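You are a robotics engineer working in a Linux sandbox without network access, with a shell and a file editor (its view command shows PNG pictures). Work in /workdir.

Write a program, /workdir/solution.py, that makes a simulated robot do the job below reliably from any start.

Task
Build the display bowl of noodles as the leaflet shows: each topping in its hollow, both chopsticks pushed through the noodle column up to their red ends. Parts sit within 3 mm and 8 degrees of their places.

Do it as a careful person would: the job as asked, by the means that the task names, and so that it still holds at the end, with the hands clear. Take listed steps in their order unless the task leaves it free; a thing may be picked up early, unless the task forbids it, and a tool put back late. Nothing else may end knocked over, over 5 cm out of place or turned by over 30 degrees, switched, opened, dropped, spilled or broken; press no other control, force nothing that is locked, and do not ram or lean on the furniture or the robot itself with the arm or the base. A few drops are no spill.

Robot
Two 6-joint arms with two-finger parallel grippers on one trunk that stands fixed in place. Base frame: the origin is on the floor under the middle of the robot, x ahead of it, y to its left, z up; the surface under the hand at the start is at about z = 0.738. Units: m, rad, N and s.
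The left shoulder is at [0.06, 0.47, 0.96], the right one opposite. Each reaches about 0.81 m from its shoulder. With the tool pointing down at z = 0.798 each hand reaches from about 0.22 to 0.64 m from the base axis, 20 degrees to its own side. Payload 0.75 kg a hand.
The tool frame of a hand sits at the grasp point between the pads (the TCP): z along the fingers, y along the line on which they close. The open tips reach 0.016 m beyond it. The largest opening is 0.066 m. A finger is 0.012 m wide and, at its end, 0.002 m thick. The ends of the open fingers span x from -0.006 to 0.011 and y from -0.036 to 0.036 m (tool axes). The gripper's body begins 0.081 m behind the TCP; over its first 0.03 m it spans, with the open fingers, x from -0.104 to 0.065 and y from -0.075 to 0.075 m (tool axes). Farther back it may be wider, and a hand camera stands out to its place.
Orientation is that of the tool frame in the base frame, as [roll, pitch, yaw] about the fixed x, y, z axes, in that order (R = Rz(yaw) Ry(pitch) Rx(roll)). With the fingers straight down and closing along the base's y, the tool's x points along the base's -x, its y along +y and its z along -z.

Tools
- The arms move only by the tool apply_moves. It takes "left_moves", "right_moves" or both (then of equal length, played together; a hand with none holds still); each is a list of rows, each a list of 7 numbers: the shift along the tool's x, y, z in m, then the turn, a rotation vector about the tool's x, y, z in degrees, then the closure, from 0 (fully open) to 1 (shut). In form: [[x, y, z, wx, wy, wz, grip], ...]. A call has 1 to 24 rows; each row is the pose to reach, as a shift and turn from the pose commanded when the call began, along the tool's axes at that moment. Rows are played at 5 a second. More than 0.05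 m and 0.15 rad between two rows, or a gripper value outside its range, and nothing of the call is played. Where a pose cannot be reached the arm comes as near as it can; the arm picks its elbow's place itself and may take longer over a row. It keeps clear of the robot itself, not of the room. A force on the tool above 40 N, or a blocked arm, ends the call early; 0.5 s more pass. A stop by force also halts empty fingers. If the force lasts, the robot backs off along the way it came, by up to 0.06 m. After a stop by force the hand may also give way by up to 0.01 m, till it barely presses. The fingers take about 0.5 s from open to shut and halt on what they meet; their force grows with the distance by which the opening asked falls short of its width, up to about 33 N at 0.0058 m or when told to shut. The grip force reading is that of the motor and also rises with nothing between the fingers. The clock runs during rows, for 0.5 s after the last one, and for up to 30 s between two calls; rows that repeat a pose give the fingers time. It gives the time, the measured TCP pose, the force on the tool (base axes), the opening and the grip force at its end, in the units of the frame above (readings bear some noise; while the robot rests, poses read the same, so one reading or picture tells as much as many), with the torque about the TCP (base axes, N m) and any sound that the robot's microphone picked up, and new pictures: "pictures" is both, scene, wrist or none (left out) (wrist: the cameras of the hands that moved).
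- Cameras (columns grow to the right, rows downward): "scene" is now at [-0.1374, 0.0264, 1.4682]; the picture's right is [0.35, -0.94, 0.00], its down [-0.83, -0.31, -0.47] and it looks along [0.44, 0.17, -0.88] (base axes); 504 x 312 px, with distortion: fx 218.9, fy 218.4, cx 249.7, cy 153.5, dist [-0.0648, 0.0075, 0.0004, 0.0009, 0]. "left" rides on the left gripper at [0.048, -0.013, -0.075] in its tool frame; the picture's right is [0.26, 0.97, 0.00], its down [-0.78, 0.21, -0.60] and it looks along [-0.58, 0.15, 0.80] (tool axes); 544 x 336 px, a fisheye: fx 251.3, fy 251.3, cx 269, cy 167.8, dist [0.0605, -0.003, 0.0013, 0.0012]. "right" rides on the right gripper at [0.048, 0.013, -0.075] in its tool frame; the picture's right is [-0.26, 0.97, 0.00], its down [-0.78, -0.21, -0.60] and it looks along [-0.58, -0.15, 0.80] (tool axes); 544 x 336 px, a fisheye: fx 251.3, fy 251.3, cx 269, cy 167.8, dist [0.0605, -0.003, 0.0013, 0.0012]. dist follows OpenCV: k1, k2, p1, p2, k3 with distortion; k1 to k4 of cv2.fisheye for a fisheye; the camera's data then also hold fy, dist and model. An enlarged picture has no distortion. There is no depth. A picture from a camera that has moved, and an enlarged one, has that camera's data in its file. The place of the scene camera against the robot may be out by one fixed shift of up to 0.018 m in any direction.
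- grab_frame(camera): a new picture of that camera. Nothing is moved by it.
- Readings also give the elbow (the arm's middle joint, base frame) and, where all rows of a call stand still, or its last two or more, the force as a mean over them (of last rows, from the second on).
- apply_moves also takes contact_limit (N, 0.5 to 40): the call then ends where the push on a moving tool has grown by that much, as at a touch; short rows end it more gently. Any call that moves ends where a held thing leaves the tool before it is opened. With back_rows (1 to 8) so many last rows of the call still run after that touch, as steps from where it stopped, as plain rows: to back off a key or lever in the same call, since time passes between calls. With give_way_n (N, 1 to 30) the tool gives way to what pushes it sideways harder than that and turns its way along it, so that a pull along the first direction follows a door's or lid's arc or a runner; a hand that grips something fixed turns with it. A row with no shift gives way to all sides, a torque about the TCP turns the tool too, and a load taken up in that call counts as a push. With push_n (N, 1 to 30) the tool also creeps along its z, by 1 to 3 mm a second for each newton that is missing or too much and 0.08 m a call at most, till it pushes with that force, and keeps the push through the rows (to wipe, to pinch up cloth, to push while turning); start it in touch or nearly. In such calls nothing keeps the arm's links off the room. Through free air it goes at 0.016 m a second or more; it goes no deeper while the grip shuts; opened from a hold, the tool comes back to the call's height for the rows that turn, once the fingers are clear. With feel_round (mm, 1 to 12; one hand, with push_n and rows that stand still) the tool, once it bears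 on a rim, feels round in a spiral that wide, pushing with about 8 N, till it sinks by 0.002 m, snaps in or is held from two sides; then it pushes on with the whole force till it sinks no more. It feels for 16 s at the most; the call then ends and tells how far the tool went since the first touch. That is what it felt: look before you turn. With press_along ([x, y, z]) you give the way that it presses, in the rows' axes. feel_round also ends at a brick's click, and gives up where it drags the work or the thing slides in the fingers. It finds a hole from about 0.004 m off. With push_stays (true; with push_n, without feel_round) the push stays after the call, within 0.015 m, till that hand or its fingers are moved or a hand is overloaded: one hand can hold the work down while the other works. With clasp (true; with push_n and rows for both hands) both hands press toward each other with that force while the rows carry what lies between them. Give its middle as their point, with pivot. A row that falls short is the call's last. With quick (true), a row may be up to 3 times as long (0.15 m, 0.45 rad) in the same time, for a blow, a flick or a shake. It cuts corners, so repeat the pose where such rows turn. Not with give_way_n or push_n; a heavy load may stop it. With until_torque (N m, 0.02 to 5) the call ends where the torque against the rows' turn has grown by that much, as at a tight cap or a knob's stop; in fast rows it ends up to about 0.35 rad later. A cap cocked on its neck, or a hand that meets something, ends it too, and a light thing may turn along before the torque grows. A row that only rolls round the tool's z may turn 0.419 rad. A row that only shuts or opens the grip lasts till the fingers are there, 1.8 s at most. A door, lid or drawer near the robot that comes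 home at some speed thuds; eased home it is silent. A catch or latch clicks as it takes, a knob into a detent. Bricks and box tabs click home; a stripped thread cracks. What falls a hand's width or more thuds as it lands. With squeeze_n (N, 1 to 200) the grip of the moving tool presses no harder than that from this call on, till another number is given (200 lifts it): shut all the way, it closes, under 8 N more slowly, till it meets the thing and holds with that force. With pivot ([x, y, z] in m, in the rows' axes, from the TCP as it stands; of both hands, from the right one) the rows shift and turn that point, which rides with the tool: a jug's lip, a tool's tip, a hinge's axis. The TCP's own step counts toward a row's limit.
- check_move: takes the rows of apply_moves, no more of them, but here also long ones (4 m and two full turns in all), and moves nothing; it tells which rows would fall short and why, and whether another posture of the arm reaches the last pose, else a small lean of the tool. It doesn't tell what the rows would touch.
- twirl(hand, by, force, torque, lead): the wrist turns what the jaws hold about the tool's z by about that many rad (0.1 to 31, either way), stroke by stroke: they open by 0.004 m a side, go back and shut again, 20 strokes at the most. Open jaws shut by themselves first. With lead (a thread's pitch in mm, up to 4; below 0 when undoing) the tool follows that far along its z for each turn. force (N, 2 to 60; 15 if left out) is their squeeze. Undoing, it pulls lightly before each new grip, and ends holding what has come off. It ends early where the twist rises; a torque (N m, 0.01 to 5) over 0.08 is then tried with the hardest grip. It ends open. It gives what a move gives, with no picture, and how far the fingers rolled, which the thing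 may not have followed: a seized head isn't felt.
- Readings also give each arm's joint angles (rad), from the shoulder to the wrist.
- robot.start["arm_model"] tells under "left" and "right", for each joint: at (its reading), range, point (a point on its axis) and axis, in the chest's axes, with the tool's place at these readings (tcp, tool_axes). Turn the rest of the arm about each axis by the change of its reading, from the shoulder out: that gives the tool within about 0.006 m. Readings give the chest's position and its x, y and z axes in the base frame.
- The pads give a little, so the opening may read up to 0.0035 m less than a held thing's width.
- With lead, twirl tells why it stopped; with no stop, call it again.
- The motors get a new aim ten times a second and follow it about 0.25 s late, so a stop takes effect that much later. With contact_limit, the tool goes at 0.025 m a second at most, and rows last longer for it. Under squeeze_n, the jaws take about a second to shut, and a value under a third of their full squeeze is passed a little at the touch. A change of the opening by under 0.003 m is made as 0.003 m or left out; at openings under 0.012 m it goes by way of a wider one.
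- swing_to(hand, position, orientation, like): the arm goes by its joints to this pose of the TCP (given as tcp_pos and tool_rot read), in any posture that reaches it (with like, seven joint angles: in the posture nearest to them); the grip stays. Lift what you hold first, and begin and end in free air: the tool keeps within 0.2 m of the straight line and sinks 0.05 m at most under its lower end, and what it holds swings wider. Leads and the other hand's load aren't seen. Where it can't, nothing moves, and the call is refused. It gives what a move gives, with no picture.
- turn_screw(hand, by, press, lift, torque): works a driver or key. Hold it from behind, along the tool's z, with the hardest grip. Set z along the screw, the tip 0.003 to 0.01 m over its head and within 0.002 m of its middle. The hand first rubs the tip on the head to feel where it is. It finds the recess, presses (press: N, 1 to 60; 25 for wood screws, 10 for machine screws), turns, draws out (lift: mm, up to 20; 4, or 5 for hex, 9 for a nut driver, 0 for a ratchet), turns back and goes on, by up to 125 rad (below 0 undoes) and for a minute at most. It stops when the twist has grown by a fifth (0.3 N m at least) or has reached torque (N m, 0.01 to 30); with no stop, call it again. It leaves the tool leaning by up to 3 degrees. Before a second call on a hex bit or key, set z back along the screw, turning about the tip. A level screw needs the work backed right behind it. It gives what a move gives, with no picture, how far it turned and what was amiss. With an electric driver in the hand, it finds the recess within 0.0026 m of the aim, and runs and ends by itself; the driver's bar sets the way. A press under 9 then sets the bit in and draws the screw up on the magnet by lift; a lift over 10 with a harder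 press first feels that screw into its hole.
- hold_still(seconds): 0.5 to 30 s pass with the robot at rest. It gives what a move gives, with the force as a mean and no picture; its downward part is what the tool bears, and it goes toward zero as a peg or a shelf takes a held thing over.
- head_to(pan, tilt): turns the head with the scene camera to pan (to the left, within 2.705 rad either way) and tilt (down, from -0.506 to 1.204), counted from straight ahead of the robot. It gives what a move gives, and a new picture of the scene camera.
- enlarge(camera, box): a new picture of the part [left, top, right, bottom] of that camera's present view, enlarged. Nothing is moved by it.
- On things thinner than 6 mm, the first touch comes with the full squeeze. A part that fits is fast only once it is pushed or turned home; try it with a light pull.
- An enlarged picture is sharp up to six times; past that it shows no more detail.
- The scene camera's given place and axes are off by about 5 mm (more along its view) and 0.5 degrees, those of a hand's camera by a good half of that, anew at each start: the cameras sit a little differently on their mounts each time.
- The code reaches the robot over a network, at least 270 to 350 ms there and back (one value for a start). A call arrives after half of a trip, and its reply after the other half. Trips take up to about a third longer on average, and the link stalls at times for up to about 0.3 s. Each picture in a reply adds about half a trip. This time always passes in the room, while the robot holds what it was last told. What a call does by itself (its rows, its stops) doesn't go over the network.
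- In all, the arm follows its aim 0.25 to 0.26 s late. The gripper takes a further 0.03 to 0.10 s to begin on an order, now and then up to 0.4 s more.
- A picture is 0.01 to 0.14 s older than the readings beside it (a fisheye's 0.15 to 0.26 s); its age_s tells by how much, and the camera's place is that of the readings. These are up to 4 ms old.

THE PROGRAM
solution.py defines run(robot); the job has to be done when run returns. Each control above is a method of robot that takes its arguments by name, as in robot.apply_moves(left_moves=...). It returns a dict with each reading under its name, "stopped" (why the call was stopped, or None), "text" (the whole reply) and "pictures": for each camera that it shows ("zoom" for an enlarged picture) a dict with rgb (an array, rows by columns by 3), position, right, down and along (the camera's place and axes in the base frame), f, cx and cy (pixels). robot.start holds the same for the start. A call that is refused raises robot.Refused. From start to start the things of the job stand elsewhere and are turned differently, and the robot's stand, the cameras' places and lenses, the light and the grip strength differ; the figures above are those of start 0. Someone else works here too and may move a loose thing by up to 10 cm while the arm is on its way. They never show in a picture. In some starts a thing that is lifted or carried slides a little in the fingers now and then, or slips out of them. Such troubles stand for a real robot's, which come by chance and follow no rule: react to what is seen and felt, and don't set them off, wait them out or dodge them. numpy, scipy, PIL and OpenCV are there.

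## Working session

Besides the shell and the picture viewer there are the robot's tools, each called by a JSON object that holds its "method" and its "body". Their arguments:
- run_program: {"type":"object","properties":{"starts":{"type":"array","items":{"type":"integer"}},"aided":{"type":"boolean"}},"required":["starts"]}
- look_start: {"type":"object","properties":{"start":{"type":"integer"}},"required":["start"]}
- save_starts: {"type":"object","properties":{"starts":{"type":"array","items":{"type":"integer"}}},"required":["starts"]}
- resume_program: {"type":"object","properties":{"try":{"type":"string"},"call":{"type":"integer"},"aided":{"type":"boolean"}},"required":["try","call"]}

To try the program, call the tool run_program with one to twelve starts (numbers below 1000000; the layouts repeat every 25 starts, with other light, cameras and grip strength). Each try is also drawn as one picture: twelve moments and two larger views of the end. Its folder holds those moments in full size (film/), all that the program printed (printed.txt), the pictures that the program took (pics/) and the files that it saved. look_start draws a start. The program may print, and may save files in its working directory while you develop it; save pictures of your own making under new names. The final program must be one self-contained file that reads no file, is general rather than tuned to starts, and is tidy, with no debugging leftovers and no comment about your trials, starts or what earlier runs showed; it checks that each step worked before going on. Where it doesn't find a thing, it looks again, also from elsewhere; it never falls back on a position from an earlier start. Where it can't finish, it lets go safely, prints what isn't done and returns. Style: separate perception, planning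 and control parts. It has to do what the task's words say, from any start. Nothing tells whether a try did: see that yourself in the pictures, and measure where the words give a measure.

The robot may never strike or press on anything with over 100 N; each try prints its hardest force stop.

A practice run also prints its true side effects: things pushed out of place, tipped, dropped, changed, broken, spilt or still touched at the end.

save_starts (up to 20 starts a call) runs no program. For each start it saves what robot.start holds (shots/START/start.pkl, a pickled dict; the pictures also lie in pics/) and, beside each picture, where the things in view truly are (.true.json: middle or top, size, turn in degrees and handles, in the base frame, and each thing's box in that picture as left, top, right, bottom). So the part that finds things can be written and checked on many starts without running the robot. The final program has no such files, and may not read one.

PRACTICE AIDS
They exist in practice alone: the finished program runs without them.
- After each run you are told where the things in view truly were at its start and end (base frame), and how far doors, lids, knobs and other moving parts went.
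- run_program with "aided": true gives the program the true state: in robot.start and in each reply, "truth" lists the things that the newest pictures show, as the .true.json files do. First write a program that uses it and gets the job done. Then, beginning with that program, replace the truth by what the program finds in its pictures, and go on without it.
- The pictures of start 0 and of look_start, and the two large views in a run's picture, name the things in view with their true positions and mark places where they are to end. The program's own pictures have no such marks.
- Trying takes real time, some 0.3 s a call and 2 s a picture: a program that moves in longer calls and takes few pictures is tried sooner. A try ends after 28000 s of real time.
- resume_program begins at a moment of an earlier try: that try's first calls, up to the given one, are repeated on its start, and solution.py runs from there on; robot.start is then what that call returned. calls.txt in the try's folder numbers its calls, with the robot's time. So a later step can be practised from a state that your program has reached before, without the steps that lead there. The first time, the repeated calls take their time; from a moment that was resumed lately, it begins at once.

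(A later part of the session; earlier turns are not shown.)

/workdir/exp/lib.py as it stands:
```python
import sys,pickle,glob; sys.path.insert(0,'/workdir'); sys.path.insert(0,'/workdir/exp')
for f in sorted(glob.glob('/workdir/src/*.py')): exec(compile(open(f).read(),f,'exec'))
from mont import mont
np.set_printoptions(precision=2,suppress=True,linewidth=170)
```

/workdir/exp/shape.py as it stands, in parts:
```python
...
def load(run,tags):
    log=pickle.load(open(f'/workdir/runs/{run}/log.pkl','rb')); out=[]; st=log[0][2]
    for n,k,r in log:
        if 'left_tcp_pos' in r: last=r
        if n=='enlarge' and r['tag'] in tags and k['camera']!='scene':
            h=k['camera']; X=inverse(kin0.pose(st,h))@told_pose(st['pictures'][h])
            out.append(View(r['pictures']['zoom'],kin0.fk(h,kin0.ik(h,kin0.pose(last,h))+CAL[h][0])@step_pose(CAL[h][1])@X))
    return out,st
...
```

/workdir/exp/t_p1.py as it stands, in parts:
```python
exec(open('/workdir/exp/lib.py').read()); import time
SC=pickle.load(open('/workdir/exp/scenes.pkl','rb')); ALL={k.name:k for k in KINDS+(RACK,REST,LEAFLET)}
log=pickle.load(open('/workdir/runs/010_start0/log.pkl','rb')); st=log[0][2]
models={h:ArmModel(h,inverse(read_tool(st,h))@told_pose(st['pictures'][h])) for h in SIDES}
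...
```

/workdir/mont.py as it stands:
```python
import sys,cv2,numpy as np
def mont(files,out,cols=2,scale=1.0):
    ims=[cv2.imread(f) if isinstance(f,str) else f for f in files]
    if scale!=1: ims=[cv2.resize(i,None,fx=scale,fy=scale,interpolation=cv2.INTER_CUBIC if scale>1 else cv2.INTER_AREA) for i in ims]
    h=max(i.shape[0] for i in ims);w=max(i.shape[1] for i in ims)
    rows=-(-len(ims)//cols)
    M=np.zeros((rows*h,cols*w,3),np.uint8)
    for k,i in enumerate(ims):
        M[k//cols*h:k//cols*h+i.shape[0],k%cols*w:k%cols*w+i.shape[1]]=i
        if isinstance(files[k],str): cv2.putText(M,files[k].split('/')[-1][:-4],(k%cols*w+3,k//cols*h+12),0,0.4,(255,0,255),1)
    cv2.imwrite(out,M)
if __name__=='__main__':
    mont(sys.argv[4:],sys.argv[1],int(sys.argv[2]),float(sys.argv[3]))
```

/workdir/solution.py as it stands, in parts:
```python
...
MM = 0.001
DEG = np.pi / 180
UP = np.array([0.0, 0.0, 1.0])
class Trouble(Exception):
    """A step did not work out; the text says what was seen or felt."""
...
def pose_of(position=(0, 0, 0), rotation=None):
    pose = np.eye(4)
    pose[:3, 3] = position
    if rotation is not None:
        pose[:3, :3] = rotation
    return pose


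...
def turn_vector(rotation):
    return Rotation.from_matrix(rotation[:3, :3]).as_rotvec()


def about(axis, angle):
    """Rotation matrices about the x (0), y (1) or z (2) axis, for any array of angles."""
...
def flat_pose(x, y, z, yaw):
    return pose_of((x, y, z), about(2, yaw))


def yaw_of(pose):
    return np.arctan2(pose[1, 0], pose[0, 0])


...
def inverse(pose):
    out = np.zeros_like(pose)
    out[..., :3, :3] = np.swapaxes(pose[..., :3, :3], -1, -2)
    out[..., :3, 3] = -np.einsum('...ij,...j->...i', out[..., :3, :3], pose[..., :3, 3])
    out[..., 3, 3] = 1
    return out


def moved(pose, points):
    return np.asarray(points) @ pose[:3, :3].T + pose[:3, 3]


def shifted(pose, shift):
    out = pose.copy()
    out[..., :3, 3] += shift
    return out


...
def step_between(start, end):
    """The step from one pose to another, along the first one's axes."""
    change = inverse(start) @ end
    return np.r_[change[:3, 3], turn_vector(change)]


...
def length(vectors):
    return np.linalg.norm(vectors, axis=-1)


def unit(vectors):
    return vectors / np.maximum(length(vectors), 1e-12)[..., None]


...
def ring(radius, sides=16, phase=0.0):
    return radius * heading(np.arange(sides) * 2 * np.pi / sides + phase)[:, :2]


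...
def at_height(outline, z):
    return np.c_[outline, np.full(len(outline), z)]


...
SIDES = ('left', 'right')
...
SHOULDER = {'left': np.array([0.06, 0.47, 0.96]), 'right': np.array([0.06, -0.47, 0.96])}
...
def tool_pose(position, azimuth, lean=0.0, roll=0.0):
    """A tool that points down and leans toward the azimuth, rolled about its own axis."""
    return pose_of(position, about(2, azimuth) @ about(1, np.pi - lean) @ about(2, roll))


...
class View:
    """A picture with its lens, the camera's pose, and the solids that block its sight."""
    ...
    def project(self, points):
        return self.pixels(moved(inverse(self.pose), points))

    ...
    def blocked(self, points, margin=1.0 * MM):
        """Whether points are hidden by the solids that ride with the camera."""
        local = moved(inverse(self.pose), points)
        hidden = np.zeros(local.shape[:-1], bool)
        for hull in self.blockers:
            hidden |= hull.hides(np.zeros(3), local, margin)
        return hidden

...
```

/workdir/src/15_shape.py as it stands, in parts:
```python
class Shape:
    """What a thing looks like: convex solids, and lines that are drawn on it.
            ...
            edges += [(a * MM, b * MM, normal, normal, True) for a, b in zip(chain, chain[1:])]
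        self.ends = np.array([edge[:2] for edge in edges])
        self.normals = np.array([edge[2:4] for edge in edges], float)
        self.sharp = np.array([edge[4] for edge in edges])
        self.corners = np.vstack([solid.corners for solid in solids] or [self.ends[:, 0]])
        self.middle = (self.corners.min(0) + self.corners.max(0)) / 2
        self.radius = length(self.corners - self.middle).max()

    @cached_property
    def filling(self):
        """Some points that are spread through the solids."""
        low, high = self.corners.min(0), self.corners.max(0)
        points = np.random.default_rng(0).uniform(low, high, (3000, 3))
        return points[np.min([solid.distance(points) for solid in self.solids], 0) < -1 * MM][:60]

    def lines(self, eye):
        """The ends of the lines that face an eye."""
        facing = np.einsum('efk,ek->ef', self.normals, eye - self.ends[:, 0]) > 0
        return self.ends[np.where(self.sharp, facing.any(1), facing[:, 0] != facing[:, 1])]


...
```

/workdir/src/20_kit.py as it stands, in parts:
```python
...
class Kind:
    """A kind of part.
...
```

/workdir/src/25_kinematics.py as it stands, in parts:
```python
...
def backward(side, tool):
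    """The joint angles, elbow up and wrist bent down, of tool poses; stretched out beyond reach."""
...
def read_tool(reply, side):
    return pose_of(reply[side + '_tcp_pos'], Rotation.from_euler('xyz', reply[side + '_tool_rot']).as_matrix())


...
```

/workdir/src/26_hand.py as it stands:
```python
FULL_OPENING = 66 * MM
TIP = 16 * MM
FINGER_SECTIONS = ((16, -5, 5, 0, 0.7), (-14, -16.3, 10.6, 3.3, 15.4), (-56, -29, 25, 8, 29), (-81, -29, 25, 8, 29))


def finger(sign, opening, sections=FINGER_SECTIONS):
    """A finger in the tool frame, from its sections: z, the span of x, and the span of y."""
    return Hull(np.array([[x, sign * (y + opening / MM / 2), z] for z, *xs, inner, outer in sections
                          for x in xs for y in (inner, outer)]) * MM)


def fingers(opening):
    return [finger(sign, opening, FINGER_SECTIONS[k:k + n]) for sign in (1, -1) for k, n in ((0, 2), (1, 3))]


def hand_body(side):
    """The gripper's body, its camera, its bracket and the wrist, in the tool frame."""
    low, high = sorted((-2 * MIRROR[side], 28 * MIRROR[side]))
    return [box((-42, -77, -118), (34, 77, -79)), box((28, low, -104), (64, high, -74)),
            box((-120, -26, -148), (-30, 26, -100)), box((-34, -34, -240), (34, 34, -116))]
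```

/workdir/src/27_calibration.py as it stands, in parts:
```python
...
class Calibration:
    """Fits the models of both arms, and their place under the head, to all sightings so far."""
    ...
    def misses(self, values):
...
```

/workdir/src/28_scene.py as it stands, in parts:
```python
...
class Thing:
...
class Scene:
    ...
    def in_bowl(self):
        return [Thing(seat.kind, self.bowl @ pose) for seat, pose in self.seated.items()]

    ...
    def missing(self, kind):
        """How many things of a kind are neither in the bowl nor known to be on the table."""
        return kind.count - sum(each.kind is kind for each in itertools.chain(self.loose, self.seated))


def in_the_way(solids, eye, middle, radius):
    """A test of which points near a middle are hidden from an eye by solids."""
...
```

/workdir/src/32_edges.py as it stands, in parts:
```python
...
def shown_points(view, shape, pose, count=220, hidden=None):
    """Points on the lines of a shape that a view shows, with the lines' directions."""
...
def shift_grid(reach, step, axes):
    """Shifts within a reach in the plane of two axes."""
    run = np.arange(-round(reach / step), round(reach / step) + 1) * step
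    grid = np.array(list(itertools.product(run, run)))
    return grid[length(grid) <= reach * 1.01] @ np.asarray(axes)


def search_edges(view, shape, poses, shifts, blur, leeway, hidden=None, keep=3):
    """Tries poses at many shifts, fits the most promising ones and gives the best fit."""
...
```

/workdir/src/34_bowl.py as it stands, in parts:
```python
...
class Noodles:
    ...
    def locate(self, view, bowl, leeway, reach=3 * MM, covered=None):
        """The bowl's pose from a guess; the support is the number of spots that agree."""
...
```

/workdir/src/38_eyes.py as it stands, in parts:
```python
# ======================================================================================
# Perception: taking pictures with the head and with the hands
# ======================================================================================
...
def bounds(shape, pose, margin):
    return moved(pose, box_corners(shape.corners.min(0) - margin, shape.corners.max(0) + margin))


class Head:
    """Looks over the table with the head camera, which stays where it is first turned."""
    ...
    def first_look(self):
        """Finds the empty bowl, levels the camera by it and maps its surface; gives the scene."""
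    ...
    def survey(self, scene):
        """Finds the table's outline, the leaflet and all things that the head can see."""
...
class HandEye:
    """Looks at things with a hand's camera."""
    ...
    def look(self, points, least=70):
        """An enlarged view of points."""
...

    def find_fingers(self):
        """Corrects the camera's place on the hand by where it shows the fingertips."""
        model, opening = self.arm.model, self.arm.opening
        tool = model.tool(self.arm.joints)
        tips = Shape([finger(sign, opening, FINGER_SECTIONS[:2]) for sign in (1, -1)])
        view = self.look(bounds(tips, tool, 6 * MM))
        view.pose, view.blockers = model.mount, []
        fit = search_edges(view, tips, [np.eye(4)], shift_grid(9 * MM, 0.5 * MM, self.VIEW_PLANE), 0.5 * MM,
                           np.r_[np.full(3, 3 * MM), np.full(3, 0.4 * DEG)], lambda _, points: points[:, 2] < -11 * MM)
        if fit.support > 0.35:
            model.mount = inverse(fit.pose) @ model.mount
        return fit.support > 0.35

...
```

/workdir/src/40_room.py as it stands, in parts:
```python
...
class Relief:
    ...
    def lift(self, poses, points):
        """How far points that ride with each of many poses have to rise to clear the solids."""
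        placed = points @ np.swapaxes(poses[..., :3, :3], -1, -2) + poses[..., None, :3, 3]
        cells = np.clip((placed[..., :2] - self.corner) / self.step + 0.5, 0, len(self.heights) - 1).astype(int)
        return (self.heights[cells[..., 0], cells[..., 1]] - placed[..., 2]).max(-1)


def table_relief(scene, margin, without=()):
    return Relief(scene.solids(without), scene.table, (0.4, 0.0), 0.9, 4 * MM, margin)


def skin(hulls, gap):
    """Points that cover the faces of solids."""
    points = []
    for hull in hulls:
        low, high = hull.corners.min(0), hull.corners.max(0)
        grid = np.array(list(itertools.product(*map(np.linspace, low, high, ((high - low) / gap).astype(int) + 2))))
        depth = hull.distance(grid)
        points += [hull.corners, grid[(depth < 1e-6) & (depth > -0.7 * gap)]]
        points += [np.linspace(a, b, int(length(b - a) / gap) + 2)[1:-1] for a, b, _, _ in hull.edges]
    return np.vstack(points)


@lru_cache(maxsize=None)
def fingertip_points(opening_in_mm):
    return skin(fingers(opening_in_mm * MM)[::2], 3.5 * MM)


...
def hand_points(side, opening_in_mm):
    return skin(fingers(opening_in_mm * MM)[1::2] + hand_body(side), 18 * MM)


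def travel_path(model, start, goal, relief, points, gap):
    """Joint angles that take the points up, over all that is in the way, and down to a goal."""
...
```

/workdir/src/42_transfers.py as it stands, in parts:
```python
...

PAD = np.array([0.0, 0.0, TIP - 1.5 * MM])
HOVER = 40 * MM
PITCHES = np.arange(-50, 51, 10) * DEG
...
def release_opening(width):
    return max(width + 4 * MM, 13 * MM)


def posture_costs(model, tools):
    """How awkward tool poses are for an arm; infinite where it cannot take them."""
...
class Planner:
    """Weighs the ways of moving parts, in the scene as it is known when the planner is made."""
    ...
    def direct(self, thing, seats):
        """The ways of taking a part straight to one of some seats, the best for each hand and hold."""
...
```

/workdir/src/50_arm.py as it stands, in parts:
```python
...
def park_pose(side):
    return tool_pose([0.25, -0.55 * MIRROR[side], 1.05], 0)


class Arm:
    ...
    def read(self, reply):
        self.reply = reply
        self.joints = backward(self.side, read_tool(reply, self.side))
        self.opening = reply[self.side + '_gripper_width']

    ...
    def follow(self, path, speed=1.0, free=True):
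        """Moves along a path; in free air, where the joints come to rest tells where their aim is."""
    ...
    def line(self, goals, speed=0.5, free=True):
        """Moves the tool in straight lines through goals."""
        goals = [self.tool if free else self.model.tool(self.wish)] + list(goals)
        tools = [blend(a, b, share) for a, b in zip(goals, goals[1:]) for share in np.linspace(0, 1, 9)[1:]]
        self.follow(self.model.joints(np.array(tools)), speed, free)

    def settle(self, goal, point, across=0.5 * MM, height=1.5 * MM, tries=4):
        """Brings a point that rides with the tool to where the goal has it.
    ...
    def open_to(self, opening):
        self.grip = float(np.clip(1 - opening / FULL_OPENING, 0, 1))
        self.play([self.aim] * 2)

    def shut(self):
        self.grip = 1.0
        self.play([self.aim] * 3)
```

```bash
cd /workdir && cat >> src/40_room.py <<'EOF'


def viewpoints(model, relief, target, gap):
    """Tool poses from which a hand's camera looks down at a target, the handiest first."""
    toward = target - SHOULDER[model.side]
    azimuth = np.arctan2(toward[1], toward[0])
    tools = []
    for aside, lean, roll, far in itertools.product((-0.9, 0, 0.9), (-0.45, -0.2, 0.05, 0.3), np.arange(-2.7, 2.8, 0.45),
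                                                    (0.19, 0.24, 0.3, 0.37)):
        tool = tool_pose((0, 0, 0), azimuth + aside, lean, roll)
        camera = tool @ model.mount
        if camera[2, 2] < -0.62:
            tools.append((shifted(tool, target - far * camera[:3, 2] - camera[:3, 3]), 14 * far + 4 * camera[2, 2]))
    tools, costs = map(np.array, zip(*tools))
    costs += posture_costs(model, tools)
    points = np.vstack([hand_points(model.side, 66), fingertip_points(66)[::9]])
    costs[relief.lift(tools, points) > -gap] = np.inf
    order = np.argsort(costs)[:np.isfinite(costs).sum()]
    return tools[order], costs[order]


def varied_viewpoints(model, relief, target, count):
    """Viewpoints that differ as much as they can in each joint."""
    tools, costs = viewpoints(model, relief, target, 55 * MM)
    joints = model.joints(tools) * [2, 2, 2, 2, 2, 0.7]
    chosen = [0] if len(tools) else []
    while 0 < len(chosen) < min(count, len(tools)):
        chosen.append(np.argmax(length(joints[:, None] - joints[chosen]).min(1) - 0.4 * costs))
    return tools[chosen]
EOF
python3 - <<'EOF'
p='/workdir/src/38_eyes.py'; s=open(p).read()
s+='''
    def find_bowl(self, view, noodles, scene, reach, held=()):
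        """The bowl's pose by its noodles, or None."""
        solids = [each for thing in scene.in_bowl() + list(held) for each in thing.solids]
        hidden = in_the_way(solids, view.eye, scene.bowl[:3, 3], BOWL_RADIUS)
        leeway = np.r_[np.full(3, reach), np.full(3, 1 * DEG + 1.5 * reach)]
        fit = noodles.locate(view, scene.bowl, leeway, reach, lambda _, points: hidden(view, points) | view.blocked(points))
        return fit if fit.support >= 8 else None

    def find_standing(self, view, thing, scene, reach):
        """The fit of a thing that stands within a reach of where it is thought to be."""
        kind, shape = thing.kind, thing.kind.shape
        hidden = in_the_way(scene.solids([thing]), view.eye, thing.middle, shape.radius + reach)
        leeway = np.r_[reach, reach, 4 * MM, 0.7 * DEG, 0.7 * DEG, 15 * DEG]
        step = 2.5 * MM / kind.radius
        turns = [thing.pose @ pose_of(shape.middle) @ flat_pose(0, 0, 0, k * step) @ pose_of(-shape.middle) for k in (-1, 0, 1)]
        starts = [shifted(pose, unit(thing.middle - view.eye) * deeper) for pose in turns for deeper in (-6 * MM, 0, 6 * MM)]
        across = unit(np.cross(thing.middle - view.eye, view.pose[:3, :2].T))
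        fit = search_edges(view, shape, starts, shift_grid(reach, 1 * MM, across), 0.8 * MM, leeway, hidden)
        if kind in TOPPINGS:
            yaws = np.arange(0, 2 * np.pi / kind.looks, 1.2 * MM / kind.radius)
            turned = search_edges(view, shape, [fit.pose @ flat_pose(0, 0, 0, yaw) for yaw in yaws],
                                  shift_grid(1.5 * MM, 0.5 * MM, across), 0.4 * MM, leeway, hidden)
            fit = max(fit, turned, key=lambda each: each.support)
        return fit

    def find_held(self, view, kind, pose, reach):
        """The fit of a part between the fingers, where it can shift along the pads and swivel."""
        tool = self.arm.tool
        pad = tool @ pose_of(PAD)
        swivels = np.arange(-2, 3) * min(reach / kind.shape.radius, 0.12) * (reach > 2 * MM)
        starts = [pad @ pose_of(rotation=about(1, angle)) @ inverse(pad) @ pose for angle in np.unique(swivels)]
        leeway = np.r_[np.full(3, reach), 2 * DEG, 2 * DEG, 2 * DEG]
        return search_edges(view, kind.shape, starts, shift_grid(reach, 0.7 * MM, tool[:3, [0, 2]].T), 0.6 * MM, leeway)
'''
open(p,'w').write(s)
p='/workdir/src/42_transfers.py'; s=open(p).read()
s=s.replace("PAD = np.array([0.0, 0.0, TIP - 1.5 * MM])\n","")
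open(p,'w').write(s)
p='/workdir/src/26_hand.py'; s=open(p).read()
s=s.replace("TIP = 16 * MM\n","PAD = np.array([0.0, 0.0, 14.5 * MM])\n")
open(p,'w').write(s)
p='/workdir/src/15_shape.py'; s=open(p).read()
s=s.replace('''    def lines(self, eye):''','''    @cached_property
    def skin(self):
        return skin(self.solids, 12 * MM)

    def lines(self, eye):''')
p2='/workdir/src/40_room.py'; r=open(p2).read()
a=r.index('def skin('); b=r.index('@lru_cache(maxsize=None)\ndef fingertip_points')
s='\n\n'+r[a:b].rstrip()+'\n'+s; r=r[:a]+r[b:]
open(p,'w').write(s); open(p2,'w').write(r)
EOF
cat > src/60_job.py <<'EOF'


# ======================================================================================
# The job
# ======================================================================================

BOWL_ERROR = [0.6 * MM] * 3 + [0.2 * DEG] * 3
PART_ERROR = [2 * MM, 2 * MM, 2 * MM, 1.5 * DEG, 1.5 * DEG, 1e3]


class Job:
    def __init__(self, robot):
        self.robot = robot
        self.arms = {side: Arm(robot, side) for side in SIDES}
        self.models = {side: arm.model for side, arm in self.arms.items()}
        self.eyes = {side: HandEye(robot, arm) for side, arm in self.arms.items()}
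        self.head = Head(robot)
        self.scene = self.head.first_look()
        self.calibration = Calibration(self.models, self.head.pose[:3, 3])
        self.held = None

    def travel(self, side, goal, margin=14 * MM):
        """Takes a hand over all obstacles to a goal, once the other hand is out of the way."""
        for other in SIDES:
            if other != side:
                self.park(other)
        self.go(side, goal, margin)

    def go(self, side, goal, margin):
        arm = self.arms[side]
        size = round(arm.opening / MM)
        points = [hand_points(side, size), fingertip_points(size)[::5]]
        if self.held is not None:
            points.append(moved(self.held.pose, self.held.kind.shape.skin))
        arm.follow(travel_path(arm.model, arm.joints, goal, table_relief(self.scene, margin), np.vstack(points), margin))

    def park(self, side):
        if not self.arms[side].parked:
            self.go(side, park_pose(side), 25 * MM)
            self.arms[side].parked = True

    def calibrate(self, side):
        """Looks at the bowl from several sides to learn an arm's errors."""
        eye, scene = self.eyes[side], self.scene
        fingers_found, reach = False, 45 * MM
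        for goal in varied_viewpoints(eye.arm.model, table_relief(scene, 35 * MM), scene.bowl[:3, 3], 4):
            self.travel(side, goal, 45 * MM)
            fingers_found = fingers_found or eye.find_fingers()
            view = eye.look(moved(scene.bowl, at_height(ring(NOODLE_RADIUS), 0)))
            fit = eye.find_bowl(view, self.head.noodles, scene, reach)
            if fit is not None:
                self.calibration.add(eye.sighting(view, fit.pose, scene.bowl, BOWL_ERROR))
                reach = 25 * MM

    def sight(self, side, view, seen, known, error):
        """Lets a sighting improve the arm's model; gives what was seen as the new model has it."""
        sighting = self.eyes[side].sighting(view, seen, known, error)
        self.calibration.add(sighting)
        return self.models[side].camera(sighting.joints) @ sighting.in_camera

    def pick(self, transfer):
        thing, side = transfer.thing, transfer.side
        arm, eye = self.arms[side], self.eyes[side]
        arm.open_to(transfer.opening)
        self.travel(side, shifted(thing.pose @ transfer.hold.tool, UP * HOVER))
        view = eye.look(bounds(thing.kind.shape, thing.pose, 14 * MM))
        fit = eye.find_standing(view, thing, self.scene, 16 * MM)
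        if fit.support < 0.4:
            raise Trouble(f'the {thing.kind.name} is not where it was')
        seen = self.sight(side, view, fit.pose, thing.pose, PART_ERROR)
        thing.pose = flat_pose(*seen[:2, 3], thing.pose[2, 3], yaw_of(seen))
        choices = [each for each in Planner(self.scene, self.models).direct(thing, [transfer.seat]) if each.side == side]
        transfer = min(choices, key=lambda each: each.cost + 4 * length(turn_vector(seen @ each.hold.tool @ inverse(arm.tool))))
        grasp = shifted(thing.pose, UP * (seen[2, 3] - thing.pose[2, 3])) @ transfer.hold.tool
        arm.line([shifted(grasp, UP * 25 * MM)])
        arm.settle(shifted(grasp, UP * 25 * MM), PAD, 1.5 * MM, 5 * MM)
        arm.line([grasp], 0.3)
        arm.settle(grasp, PAD, 0.8 * MM, 1.3 * MM)
        short = (inverse(grasp) @ arm.tool)[:3, 3] * [1, 0, 1]
        arm.shut()
        if abs(arm.opening - transfer.hold.width + 1 * MM) > 3 * MM:
            raise Trouble(f'the fingers did not get the {thing.kind.name}')
        self.scene.loose.remove(thing)
        self.held = Thing(thing.kind, inverse(transfer.hold.tool @ pose_of(short)))
        return transfer
EOF
cat > exp/dev.py <<'EOF'


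import pickle, time, traceback, os
np.set_printoptions(precision=2, suppress=True, linewidth=170)
U6 = np.r_[[1e3] * 3, [1 / DEG] * 3]
ALL = {k.name: k for k in KINDS + (RACK, REST, LEAFLET)}


class Rec:
    def __init__(s, robot):
        s.r = robot; s.start = robot.start; s.Refused = robot.Refused; s.log = []; s.n = 0; s.t = 0; s.truth = robot.start.get('truth', [])
    def __getattr__(s, n):
        def f(**k):
            s.n += 1; r = getattr(s.r, n)(**k); s.t = r.get('time', s.t)
            if r.get('truth'): s.truth = r['truth']
            s.log.append((s.n, n, k, {a: b for a, b in r.items() if a not in ('pictures', 'truth')})); return r
        return f
    def save(s): pickle.dump(s.log, open('log.pkl', 'wb'))


class Pk(pickle.Pickler):
    def persistent_id(s, o):
        if isinstance(o, Kind): return ('kind', o.name)
        if isinstance(o, Seat): return ('seat', SEATS.index(o))
        if isinstance(o, Rec): return ('robot', 0)
        if isinstance(o, type) and o.__module__ == Kind.__module__: return ('class', o.__name__)


def dump(o, path):
    with open(path, 'wb') as f: Pk(f).dump(o)


def undump(path, robot=None):
    class Un(pickle.Unpickler):
        def persistent_load(s, p): return {'kind': lambda: ALL[p[1]], 'seat': lambda: SEATS[p[1]], 'robot': lambda: robot, 'class': lambda: globals()[p[1]]}[p[0]]()
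    return Un(open(path, 'rb')).load()


REC = [None]
def snap(job, *more):
    dump((REC[0].n, job, more), f'snap{REC[0].n}.pkl'); print(f'-- snap {REC[0].n} t={REC[0].t}')


def drawn(view, items, name):
    im = np.ascontiguousarray(view.rgb[..., ::-1]).clip(0, 255).astype(np.uint8)
    for shape, pose in items:
        for p in view.project(moved(pose, shown_points(view, shape, pose, 200 if shape is not BOWL else 600)[0])):
            cv2.circle(im, (int(round(p[0])), int(round(p[1]))), 1, (255, 255, 0), -1)
    cv2.imwrite(f'v{REC[0].n:04d}_{name}.jpg', im)


def spy(cls, name, after):
    old = getattr(cls, name)
    def new(self, *a, **k):
        r = old(self, *a, **k); after(r, self, *a, **k); return r
    setattr(cls, name, new)


def _light(view):
    v = View.__new__(View); v.__dict__.update(view.__dict__); v._smooth = {}; v._edges = {}; return v


def _standing(r, eye, view, thing, scene, reach):
    print(f'   [{REC[0].n}] standing {thing.kind.name} {r.support:.2f}', step_between(thing.pose, r.pose) * U6); drawn(view, [(thing.kind.shape, r.pose)], 'stand')
    dump((_light(view), thing, scene, reach), f'd{REC[0].n:04d}_stand.pkl')
def _held(r, eye, view, kind, pose, reach):
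    print(f'   [{REC[0].n}] held {r.support:.2f}', step_between(pose, r.pose) * U6, 'sd', np.sqrt(np.diag(r.spread)) * U6); drawn(view, [(kind.shape, r.pose)], 'held')
    dump((_light(view), kind, pose, reach, eye.arm.tool), f'd{REC[0].n:04d}_held.pkl')
def _bowl(r, eye, view, noodles, scene, reach, held=()):
    print(f'   [{REC[0].n}] bowl', r and (r.support, step_between(scene.bowl, r.pose) * U6)); drawn(view, [(BOWL, r.pose if r else scene.bowl)], 'bowl')
    dump((_light(view), scene, reach, held), f'd{REC[0].n:04d}_bowl.pkl')
spy(HandEye, 'find_standing', _standing); spy(HandEye, 'find_held', _held); spy(HandEye, 'find_bowl', _bowl)
spy(HandEye, 'find_fingers', lambda r, eye: print('   fingers', r, eye.arm.model.mount[:3, 3] * 1e3))


def run(robot):
    REC[0] = r = Rec(robot)
    try: experiment(r)
    except Exception: traceback.print_exc(file=__import__('sys').stdout)
    finally: r.save()
EOF
cat > build_exp.sh <<'EOF'
#!/bin/sh
cd /workdir; cat src/[0-8]*.py exp/dev.py exp/$1.py > solution.py; python3 -c "import ast;ast.parse(open('solution.py').read())"; python3 -c "exec(open('solution.py').read())"
EOF
cat > exp/x1.py <<'EOF'
def _settle(r, arm, goal, point, *a, **k): print('      settle', r, REC[0].n, (moved(arm.tool, point) - moved(goal, point)) * 1e3, turn_vector(arm.tool @ inverse(goal)) / DEG)
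spy(Arm, 'settle', _settle)
spy(Arm, 'follow', lambda r, arm, *a, **k: print('        follow', (arm.joints - arm.wish) * 1e3, arm.ways))
def look_both(job, side, reach):
    arm, eye, sc = job.arms[side], job.eyes[side], job.scene; kind = job.held.kind
    pose = arm.tool @ job.held.pose
    view = eye.look(np.vstack([bounds(kind.shape, pose, 5 * MM), np.r_[pose[:2, 3], sc.bowl[2, 3]] + at_height(ring(50 * MM), 0)]))
    fit = eye.find_held(view, kind, pose, reach); job.held.pose = inverse(arm.tool) @ fit.pose
    b = eye.find_bowl(view, job.head.noodles, sc, 3 * reach, [Thing(kind, fit.pose)])
    return view, b.pose
def experiment(robot):
    job = Job(robot); job.head.survey(job.scene); sc = job.scene
    print('missing', [k.name for k in KINDS if sc.missing(k)]); dump(job.head.noodles, 'noodles.pkl'); snap(job)
    for side in SIDES: job.calibrate(side)
    print(job.calibration.values); snap(job)
    for step in STEPS[:3]:
        for _ in range(2):
            P = Planner(sc, job.models); seats = [x for x in SEATS if x.kind in step and x not in sc.seated]
            c = [t for th in sc.loose if th.kind in step for t in P.direct(th, [x for x in seats if x.kind is th.kind])[:1]]
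            if not c: break
            t = min(c, key=lambda t: t.cost); print(t.thing.kind.name, t.side, t.cost); t = job.pick(t); arm = job.arms[t.side]; print('width', arm.opening)
            rel = inverse(sc.bowl) @ t.goal
            job.travel(t.side, shifted(t.goal, UP * 25 * MM) @ inverse(job.held.pose))
            view, b = look_both(job, t.side, 4 * MM); b = job.sight(t.side, view, b, sc.bowl, BOWL_ERROR)
            foot = job.held.pose[:3, 3]; at = lambda z: b @ rel @ pose_of(UP * (t.seat.depth + z)) @ inverse(job.held.pose)
            arm.line([at(4 * MM)], 0.3); arm.settle(at(4 * MM), foot, 0.4 * MM, 1.5 * MM); snap(job, t, b)
            view, b = look_both(job, t.side, 1.5 * MM); err = lambda: step_between(b @ rel, arm.tool @ job.held.pose) * U6
            print('seen', err()); arm.settle(at(4 * MM), foot, 0.4 * MM, 2 * MM); print('before', err(), arm.reply[t.side + '_force'])
            arm.line([at(-5 * MM)], 0.1, False); print('down', err(), arm.reply[t.side + '_force'])
            arm.line([at(-9 * MM)], 0.1, False); print('down', err(), arm.reply[t.side + '_force'])
            if err()[2] > 2:
                r = robot.apply_moves(**{t.side + '_moves': [[0, 0, 0, 0, 0, 0, 1]] * 2}, push_n=8, feel_round=4, press_along=list(-arm.tool[2, :3]), pictures='none')
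                arm.read(r); print('feel', err(), r['stopped'], [k for k in r if not k.startswith(('left', 'right', 'chest', 'head'))], r['time']); arm.aim = arm.joints - lag(t.side, arm.joints, np.zeros(6))
            arm.open_to(release_opening(t.hold.width)); arm.line([shifted(arm.tool, UP * 35 * MM)])
            th = Thing(t.thing.kind, b @ rel); job.held = None
            view = job.eyes[t.side].look(th.pose[:3, 3] + at_height(ring(50 * MM), 0)); f = job.eyes[t.side].find_standing(view, th, sc, 4 * MM)
            print([(x['name'], x['centre'], x['tilt']) for x in robot.truth if length(np.array(x['centre'][:2]) - th.pose[:2, 3]) < 0.03])
            sc.seated[t.seat] = rel
    for side in SIDES: job.park(side)
EOF
./build_exp.sh x1
```

```text
(no output)
```

{"method": "run_program", "body": {"starts": [15], "aided": true}}

```text
start 15: the program ran to its end; ended at 112 s after 46 calls; force stops 0; side effects: none; picture: runs/011_start15/film.png
truly, at the start (base frame, m): red display bowl middle [0.444, -0.116, 0.786], turned -85.0 degrees; plastic pork slice middle [0.338, 0.37, 0.751], turned -178.0 degrees; plastic pork slice middle [0.277, 0.09, 0.751], turned 125.0 degrees; plastic pork slice middle [0.348, 0.181, 0.751], turned -12.0 degrees; plastic egg half middle [0.41, 0.097, 0.752], turned 128.0 degrees; plastic egg half middle [0.623, 0.337, 0.752], turned -94.0 degrees; plastic fish cake middle [0.652, 0.098, 0.751], turned -63.0 degrees; plastic fish cake middle [0.353, 0.293, 0.751], turned -107.0 degrees; plastic mushroom middle [0.294, 0.255, 0.754], turned 158.0 degrees; plastic sweetcorn heap middle [0.653, -0.278, 0.751], turned 91.0 degrees; plastic butter cube middle [0.461, -0.357, 0.751], turned 49.0 degrees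; plastic spring onion heap middle [0.332, -0.349, 0.751], turned 146.0 degrees; plastic bamboo shoot middle [0.495, -0.288, 0.752], turned -142.0 degrees; plastic bamboo shoot middle [0.431, -0.526, 0.752], turned 176.0 degrees; plastic seaweed sheet middle [0.532, 0.184, 0.781], turned -69.0 degrees; plastic seaweed sheet middle [0.504, 0.259, 0.781], turned -69.0 degrees
truly, at the end (base frame, m): red display bowl middle [0.444, -0.116, 0.786], turned -85.0 degrees; plastic pork slice middle [0.338, 0.37, 0.751], turned -178.0 degrees; plastic pork slice middle [0.277, 0.09, 0.751], turned 125.0 degrees; plastic pork slice middle [0.348, 0.181, 0.751], turned -12.0 degrees; plastic egg half middle [0.41, 0.097, 0.752], turned 128.0 degrees; plastic egg half middle [0.623, 0.337, 0.752], turned -94.0 degrees; plastic fish cake middle [0.652, 0.098, 0.751], turned -63.0 degrees; plastic fish cake middle [0.353, 0.293, 0.751], turned -107.0 degrees; plastic mushroom middle [0.294, 0.255, 0.754], turned 158.0 degrees; plastic sweetcorn heap middle [0.653, -0.278, 0.751], turned 91.0 degrees; plastic butter cube middle [0.461, -0.357, 0.751], turned 49.0 degrees; plastic spring onion heap middle [0.332, -0.349, 0.751], turned 146.0 degrees; plastic bamboo shoot middle [0.495, -0.288, 0.752], turned -142.0 degrees; plastic bamboo shoot middle [0.431, -0.526, 0.752], turned 176.0 degrees; plastic seaweed sheet middle [0.532, 0.184, 0.781], turned -69.0 degrees; plastic seaweed sheet middle [0.504, 0.259, 0.781], turned -69.0 degrees
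ollow [-5.54 -4.83  6.43  7.61 -5.75 -6.92] [ 1. -1.  1. -1. -1. -1.]
   [21] bowl (732, array([ 0.37, -2.53, -2.41, -0.13,  0.36,  0.19]))
        follow [ -1.01   9.99 -22.53   1.91  12.25  -1.36] [-1.  1.  1. -1. -1.  1.]
   [23] bowl (602, array([ 0.31, -0.63,  1.4 ,  0.01, -0.01,  0.07]))
        follow [ 1.6  -3.24  4.37 -1.54  3.22 -1.14] [ 1. -1.  1.  1. -1.  1.]
   [25] bowl (620, array([-2.33,  2.65,  0.21,  0.15,  0.26,  0.11]))
        follow [-12.28  -5.09  10.92   5.01 -14.53 -13.72] [-1. -1.  1.  1.  1. -1.]
        follow [ 4.45  0.77 -3.87 -3.61  0.53  2.56] [ 1.  1. -1. -1. -1.  1.]
   fingers True [ 47.91  13.68 -77.45]
   [30] bowl (570, array([ 2.68, -2.5 ,  9.33, -2.55, -0.12, -2.76]))
        follow [-3.38 -3.32  9.58  1.52 -2.57  0.77] [-1.  1.  1.  1. -1. -1.]
   [34] bowl (609, array([-2.14,  5.15,  0.22, -0.  , -0.32, -0.28]))
        follow [-0.31  3.26 -4.45 -0.89  1.41 -1.21] [ 1.  1. -1.  1.  1.  1.]
   [37] bowl (600, array([ 0.44,  4.11, -1.92, -0.5 ,  0.85,  0.05]))
        follow [-1.12  3.58 -5.23  3.84  5.23 -4.7 ] [ 1. -1.  1. -1. -1. -1.]
   [39] bowl (591, array([-0.01, -1.03, -0.23,  0.02, -0.27, -0.09]))
[ 1.04  0.17 -0.06  0.69  0.07 -1.6  -1.21 -0.88  0.05  0.86  0.77  0.28 -0.    0.62  0.02 -0.   -0.01  0.    2.38  0.01  0.14  0.62  0.64 -0.06  0.64  0.33 -0.52 -0.45
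 -0.46 -0.78 -0.   -0.15 -0.08  0.   -0.46  0.    0.66  1.61  3.23  0.1   0.08 -0.14]
-- snap 39 t=93.5
bamboo shoot right 0.11799084869860306
        follow [-1.6  -1.   -2.49  5.84 -3.21 -5.63] [-1.  1.  1.  1. -1.  1.]
   [43] standing bamboo shoot 0.83 [-2.83  1.83 -4.02 -1.03  0.45  0.33]
        follow [ 1.38 -3.3   7.87 -4.6  -8.04  5.39] [ 1.  1.  1. -1. -1.  1.]
      settle True 44 [-1.06 -0.01 -0.39] [-0.21 -0.17 -0.04]
        follow [ -3.63  -0.18   0.21   8.83   2.94 -13.44] [-0.9  1.   0.1  1.  -1.  -1. ]
      settle True 45 [-0.71 -0.01  0.03] [0.35 0.12 0.18]
Traceback (most recent call last):
  File "solution.py", line 1908, in run
    try: experiment(r)
         ~~~~~~~~~~^^^
  File "solution.py", line 1931, in experiment
    t = min(c, key=lambda t: t.cost); print(t.thing.kind.name, t.side, t.cost); t = job.pick(t); arm = job.arms[t.side]; print('width', arm.opening)
                                                                                    ~~~~~~~~^^^
  File "solution.py", line 1827, in pick
    raise Trouble(f'the fingers did not get the {thing.kind.name}')
<run_path>.Trouble: the fingers did not get the bamboo shoot
```

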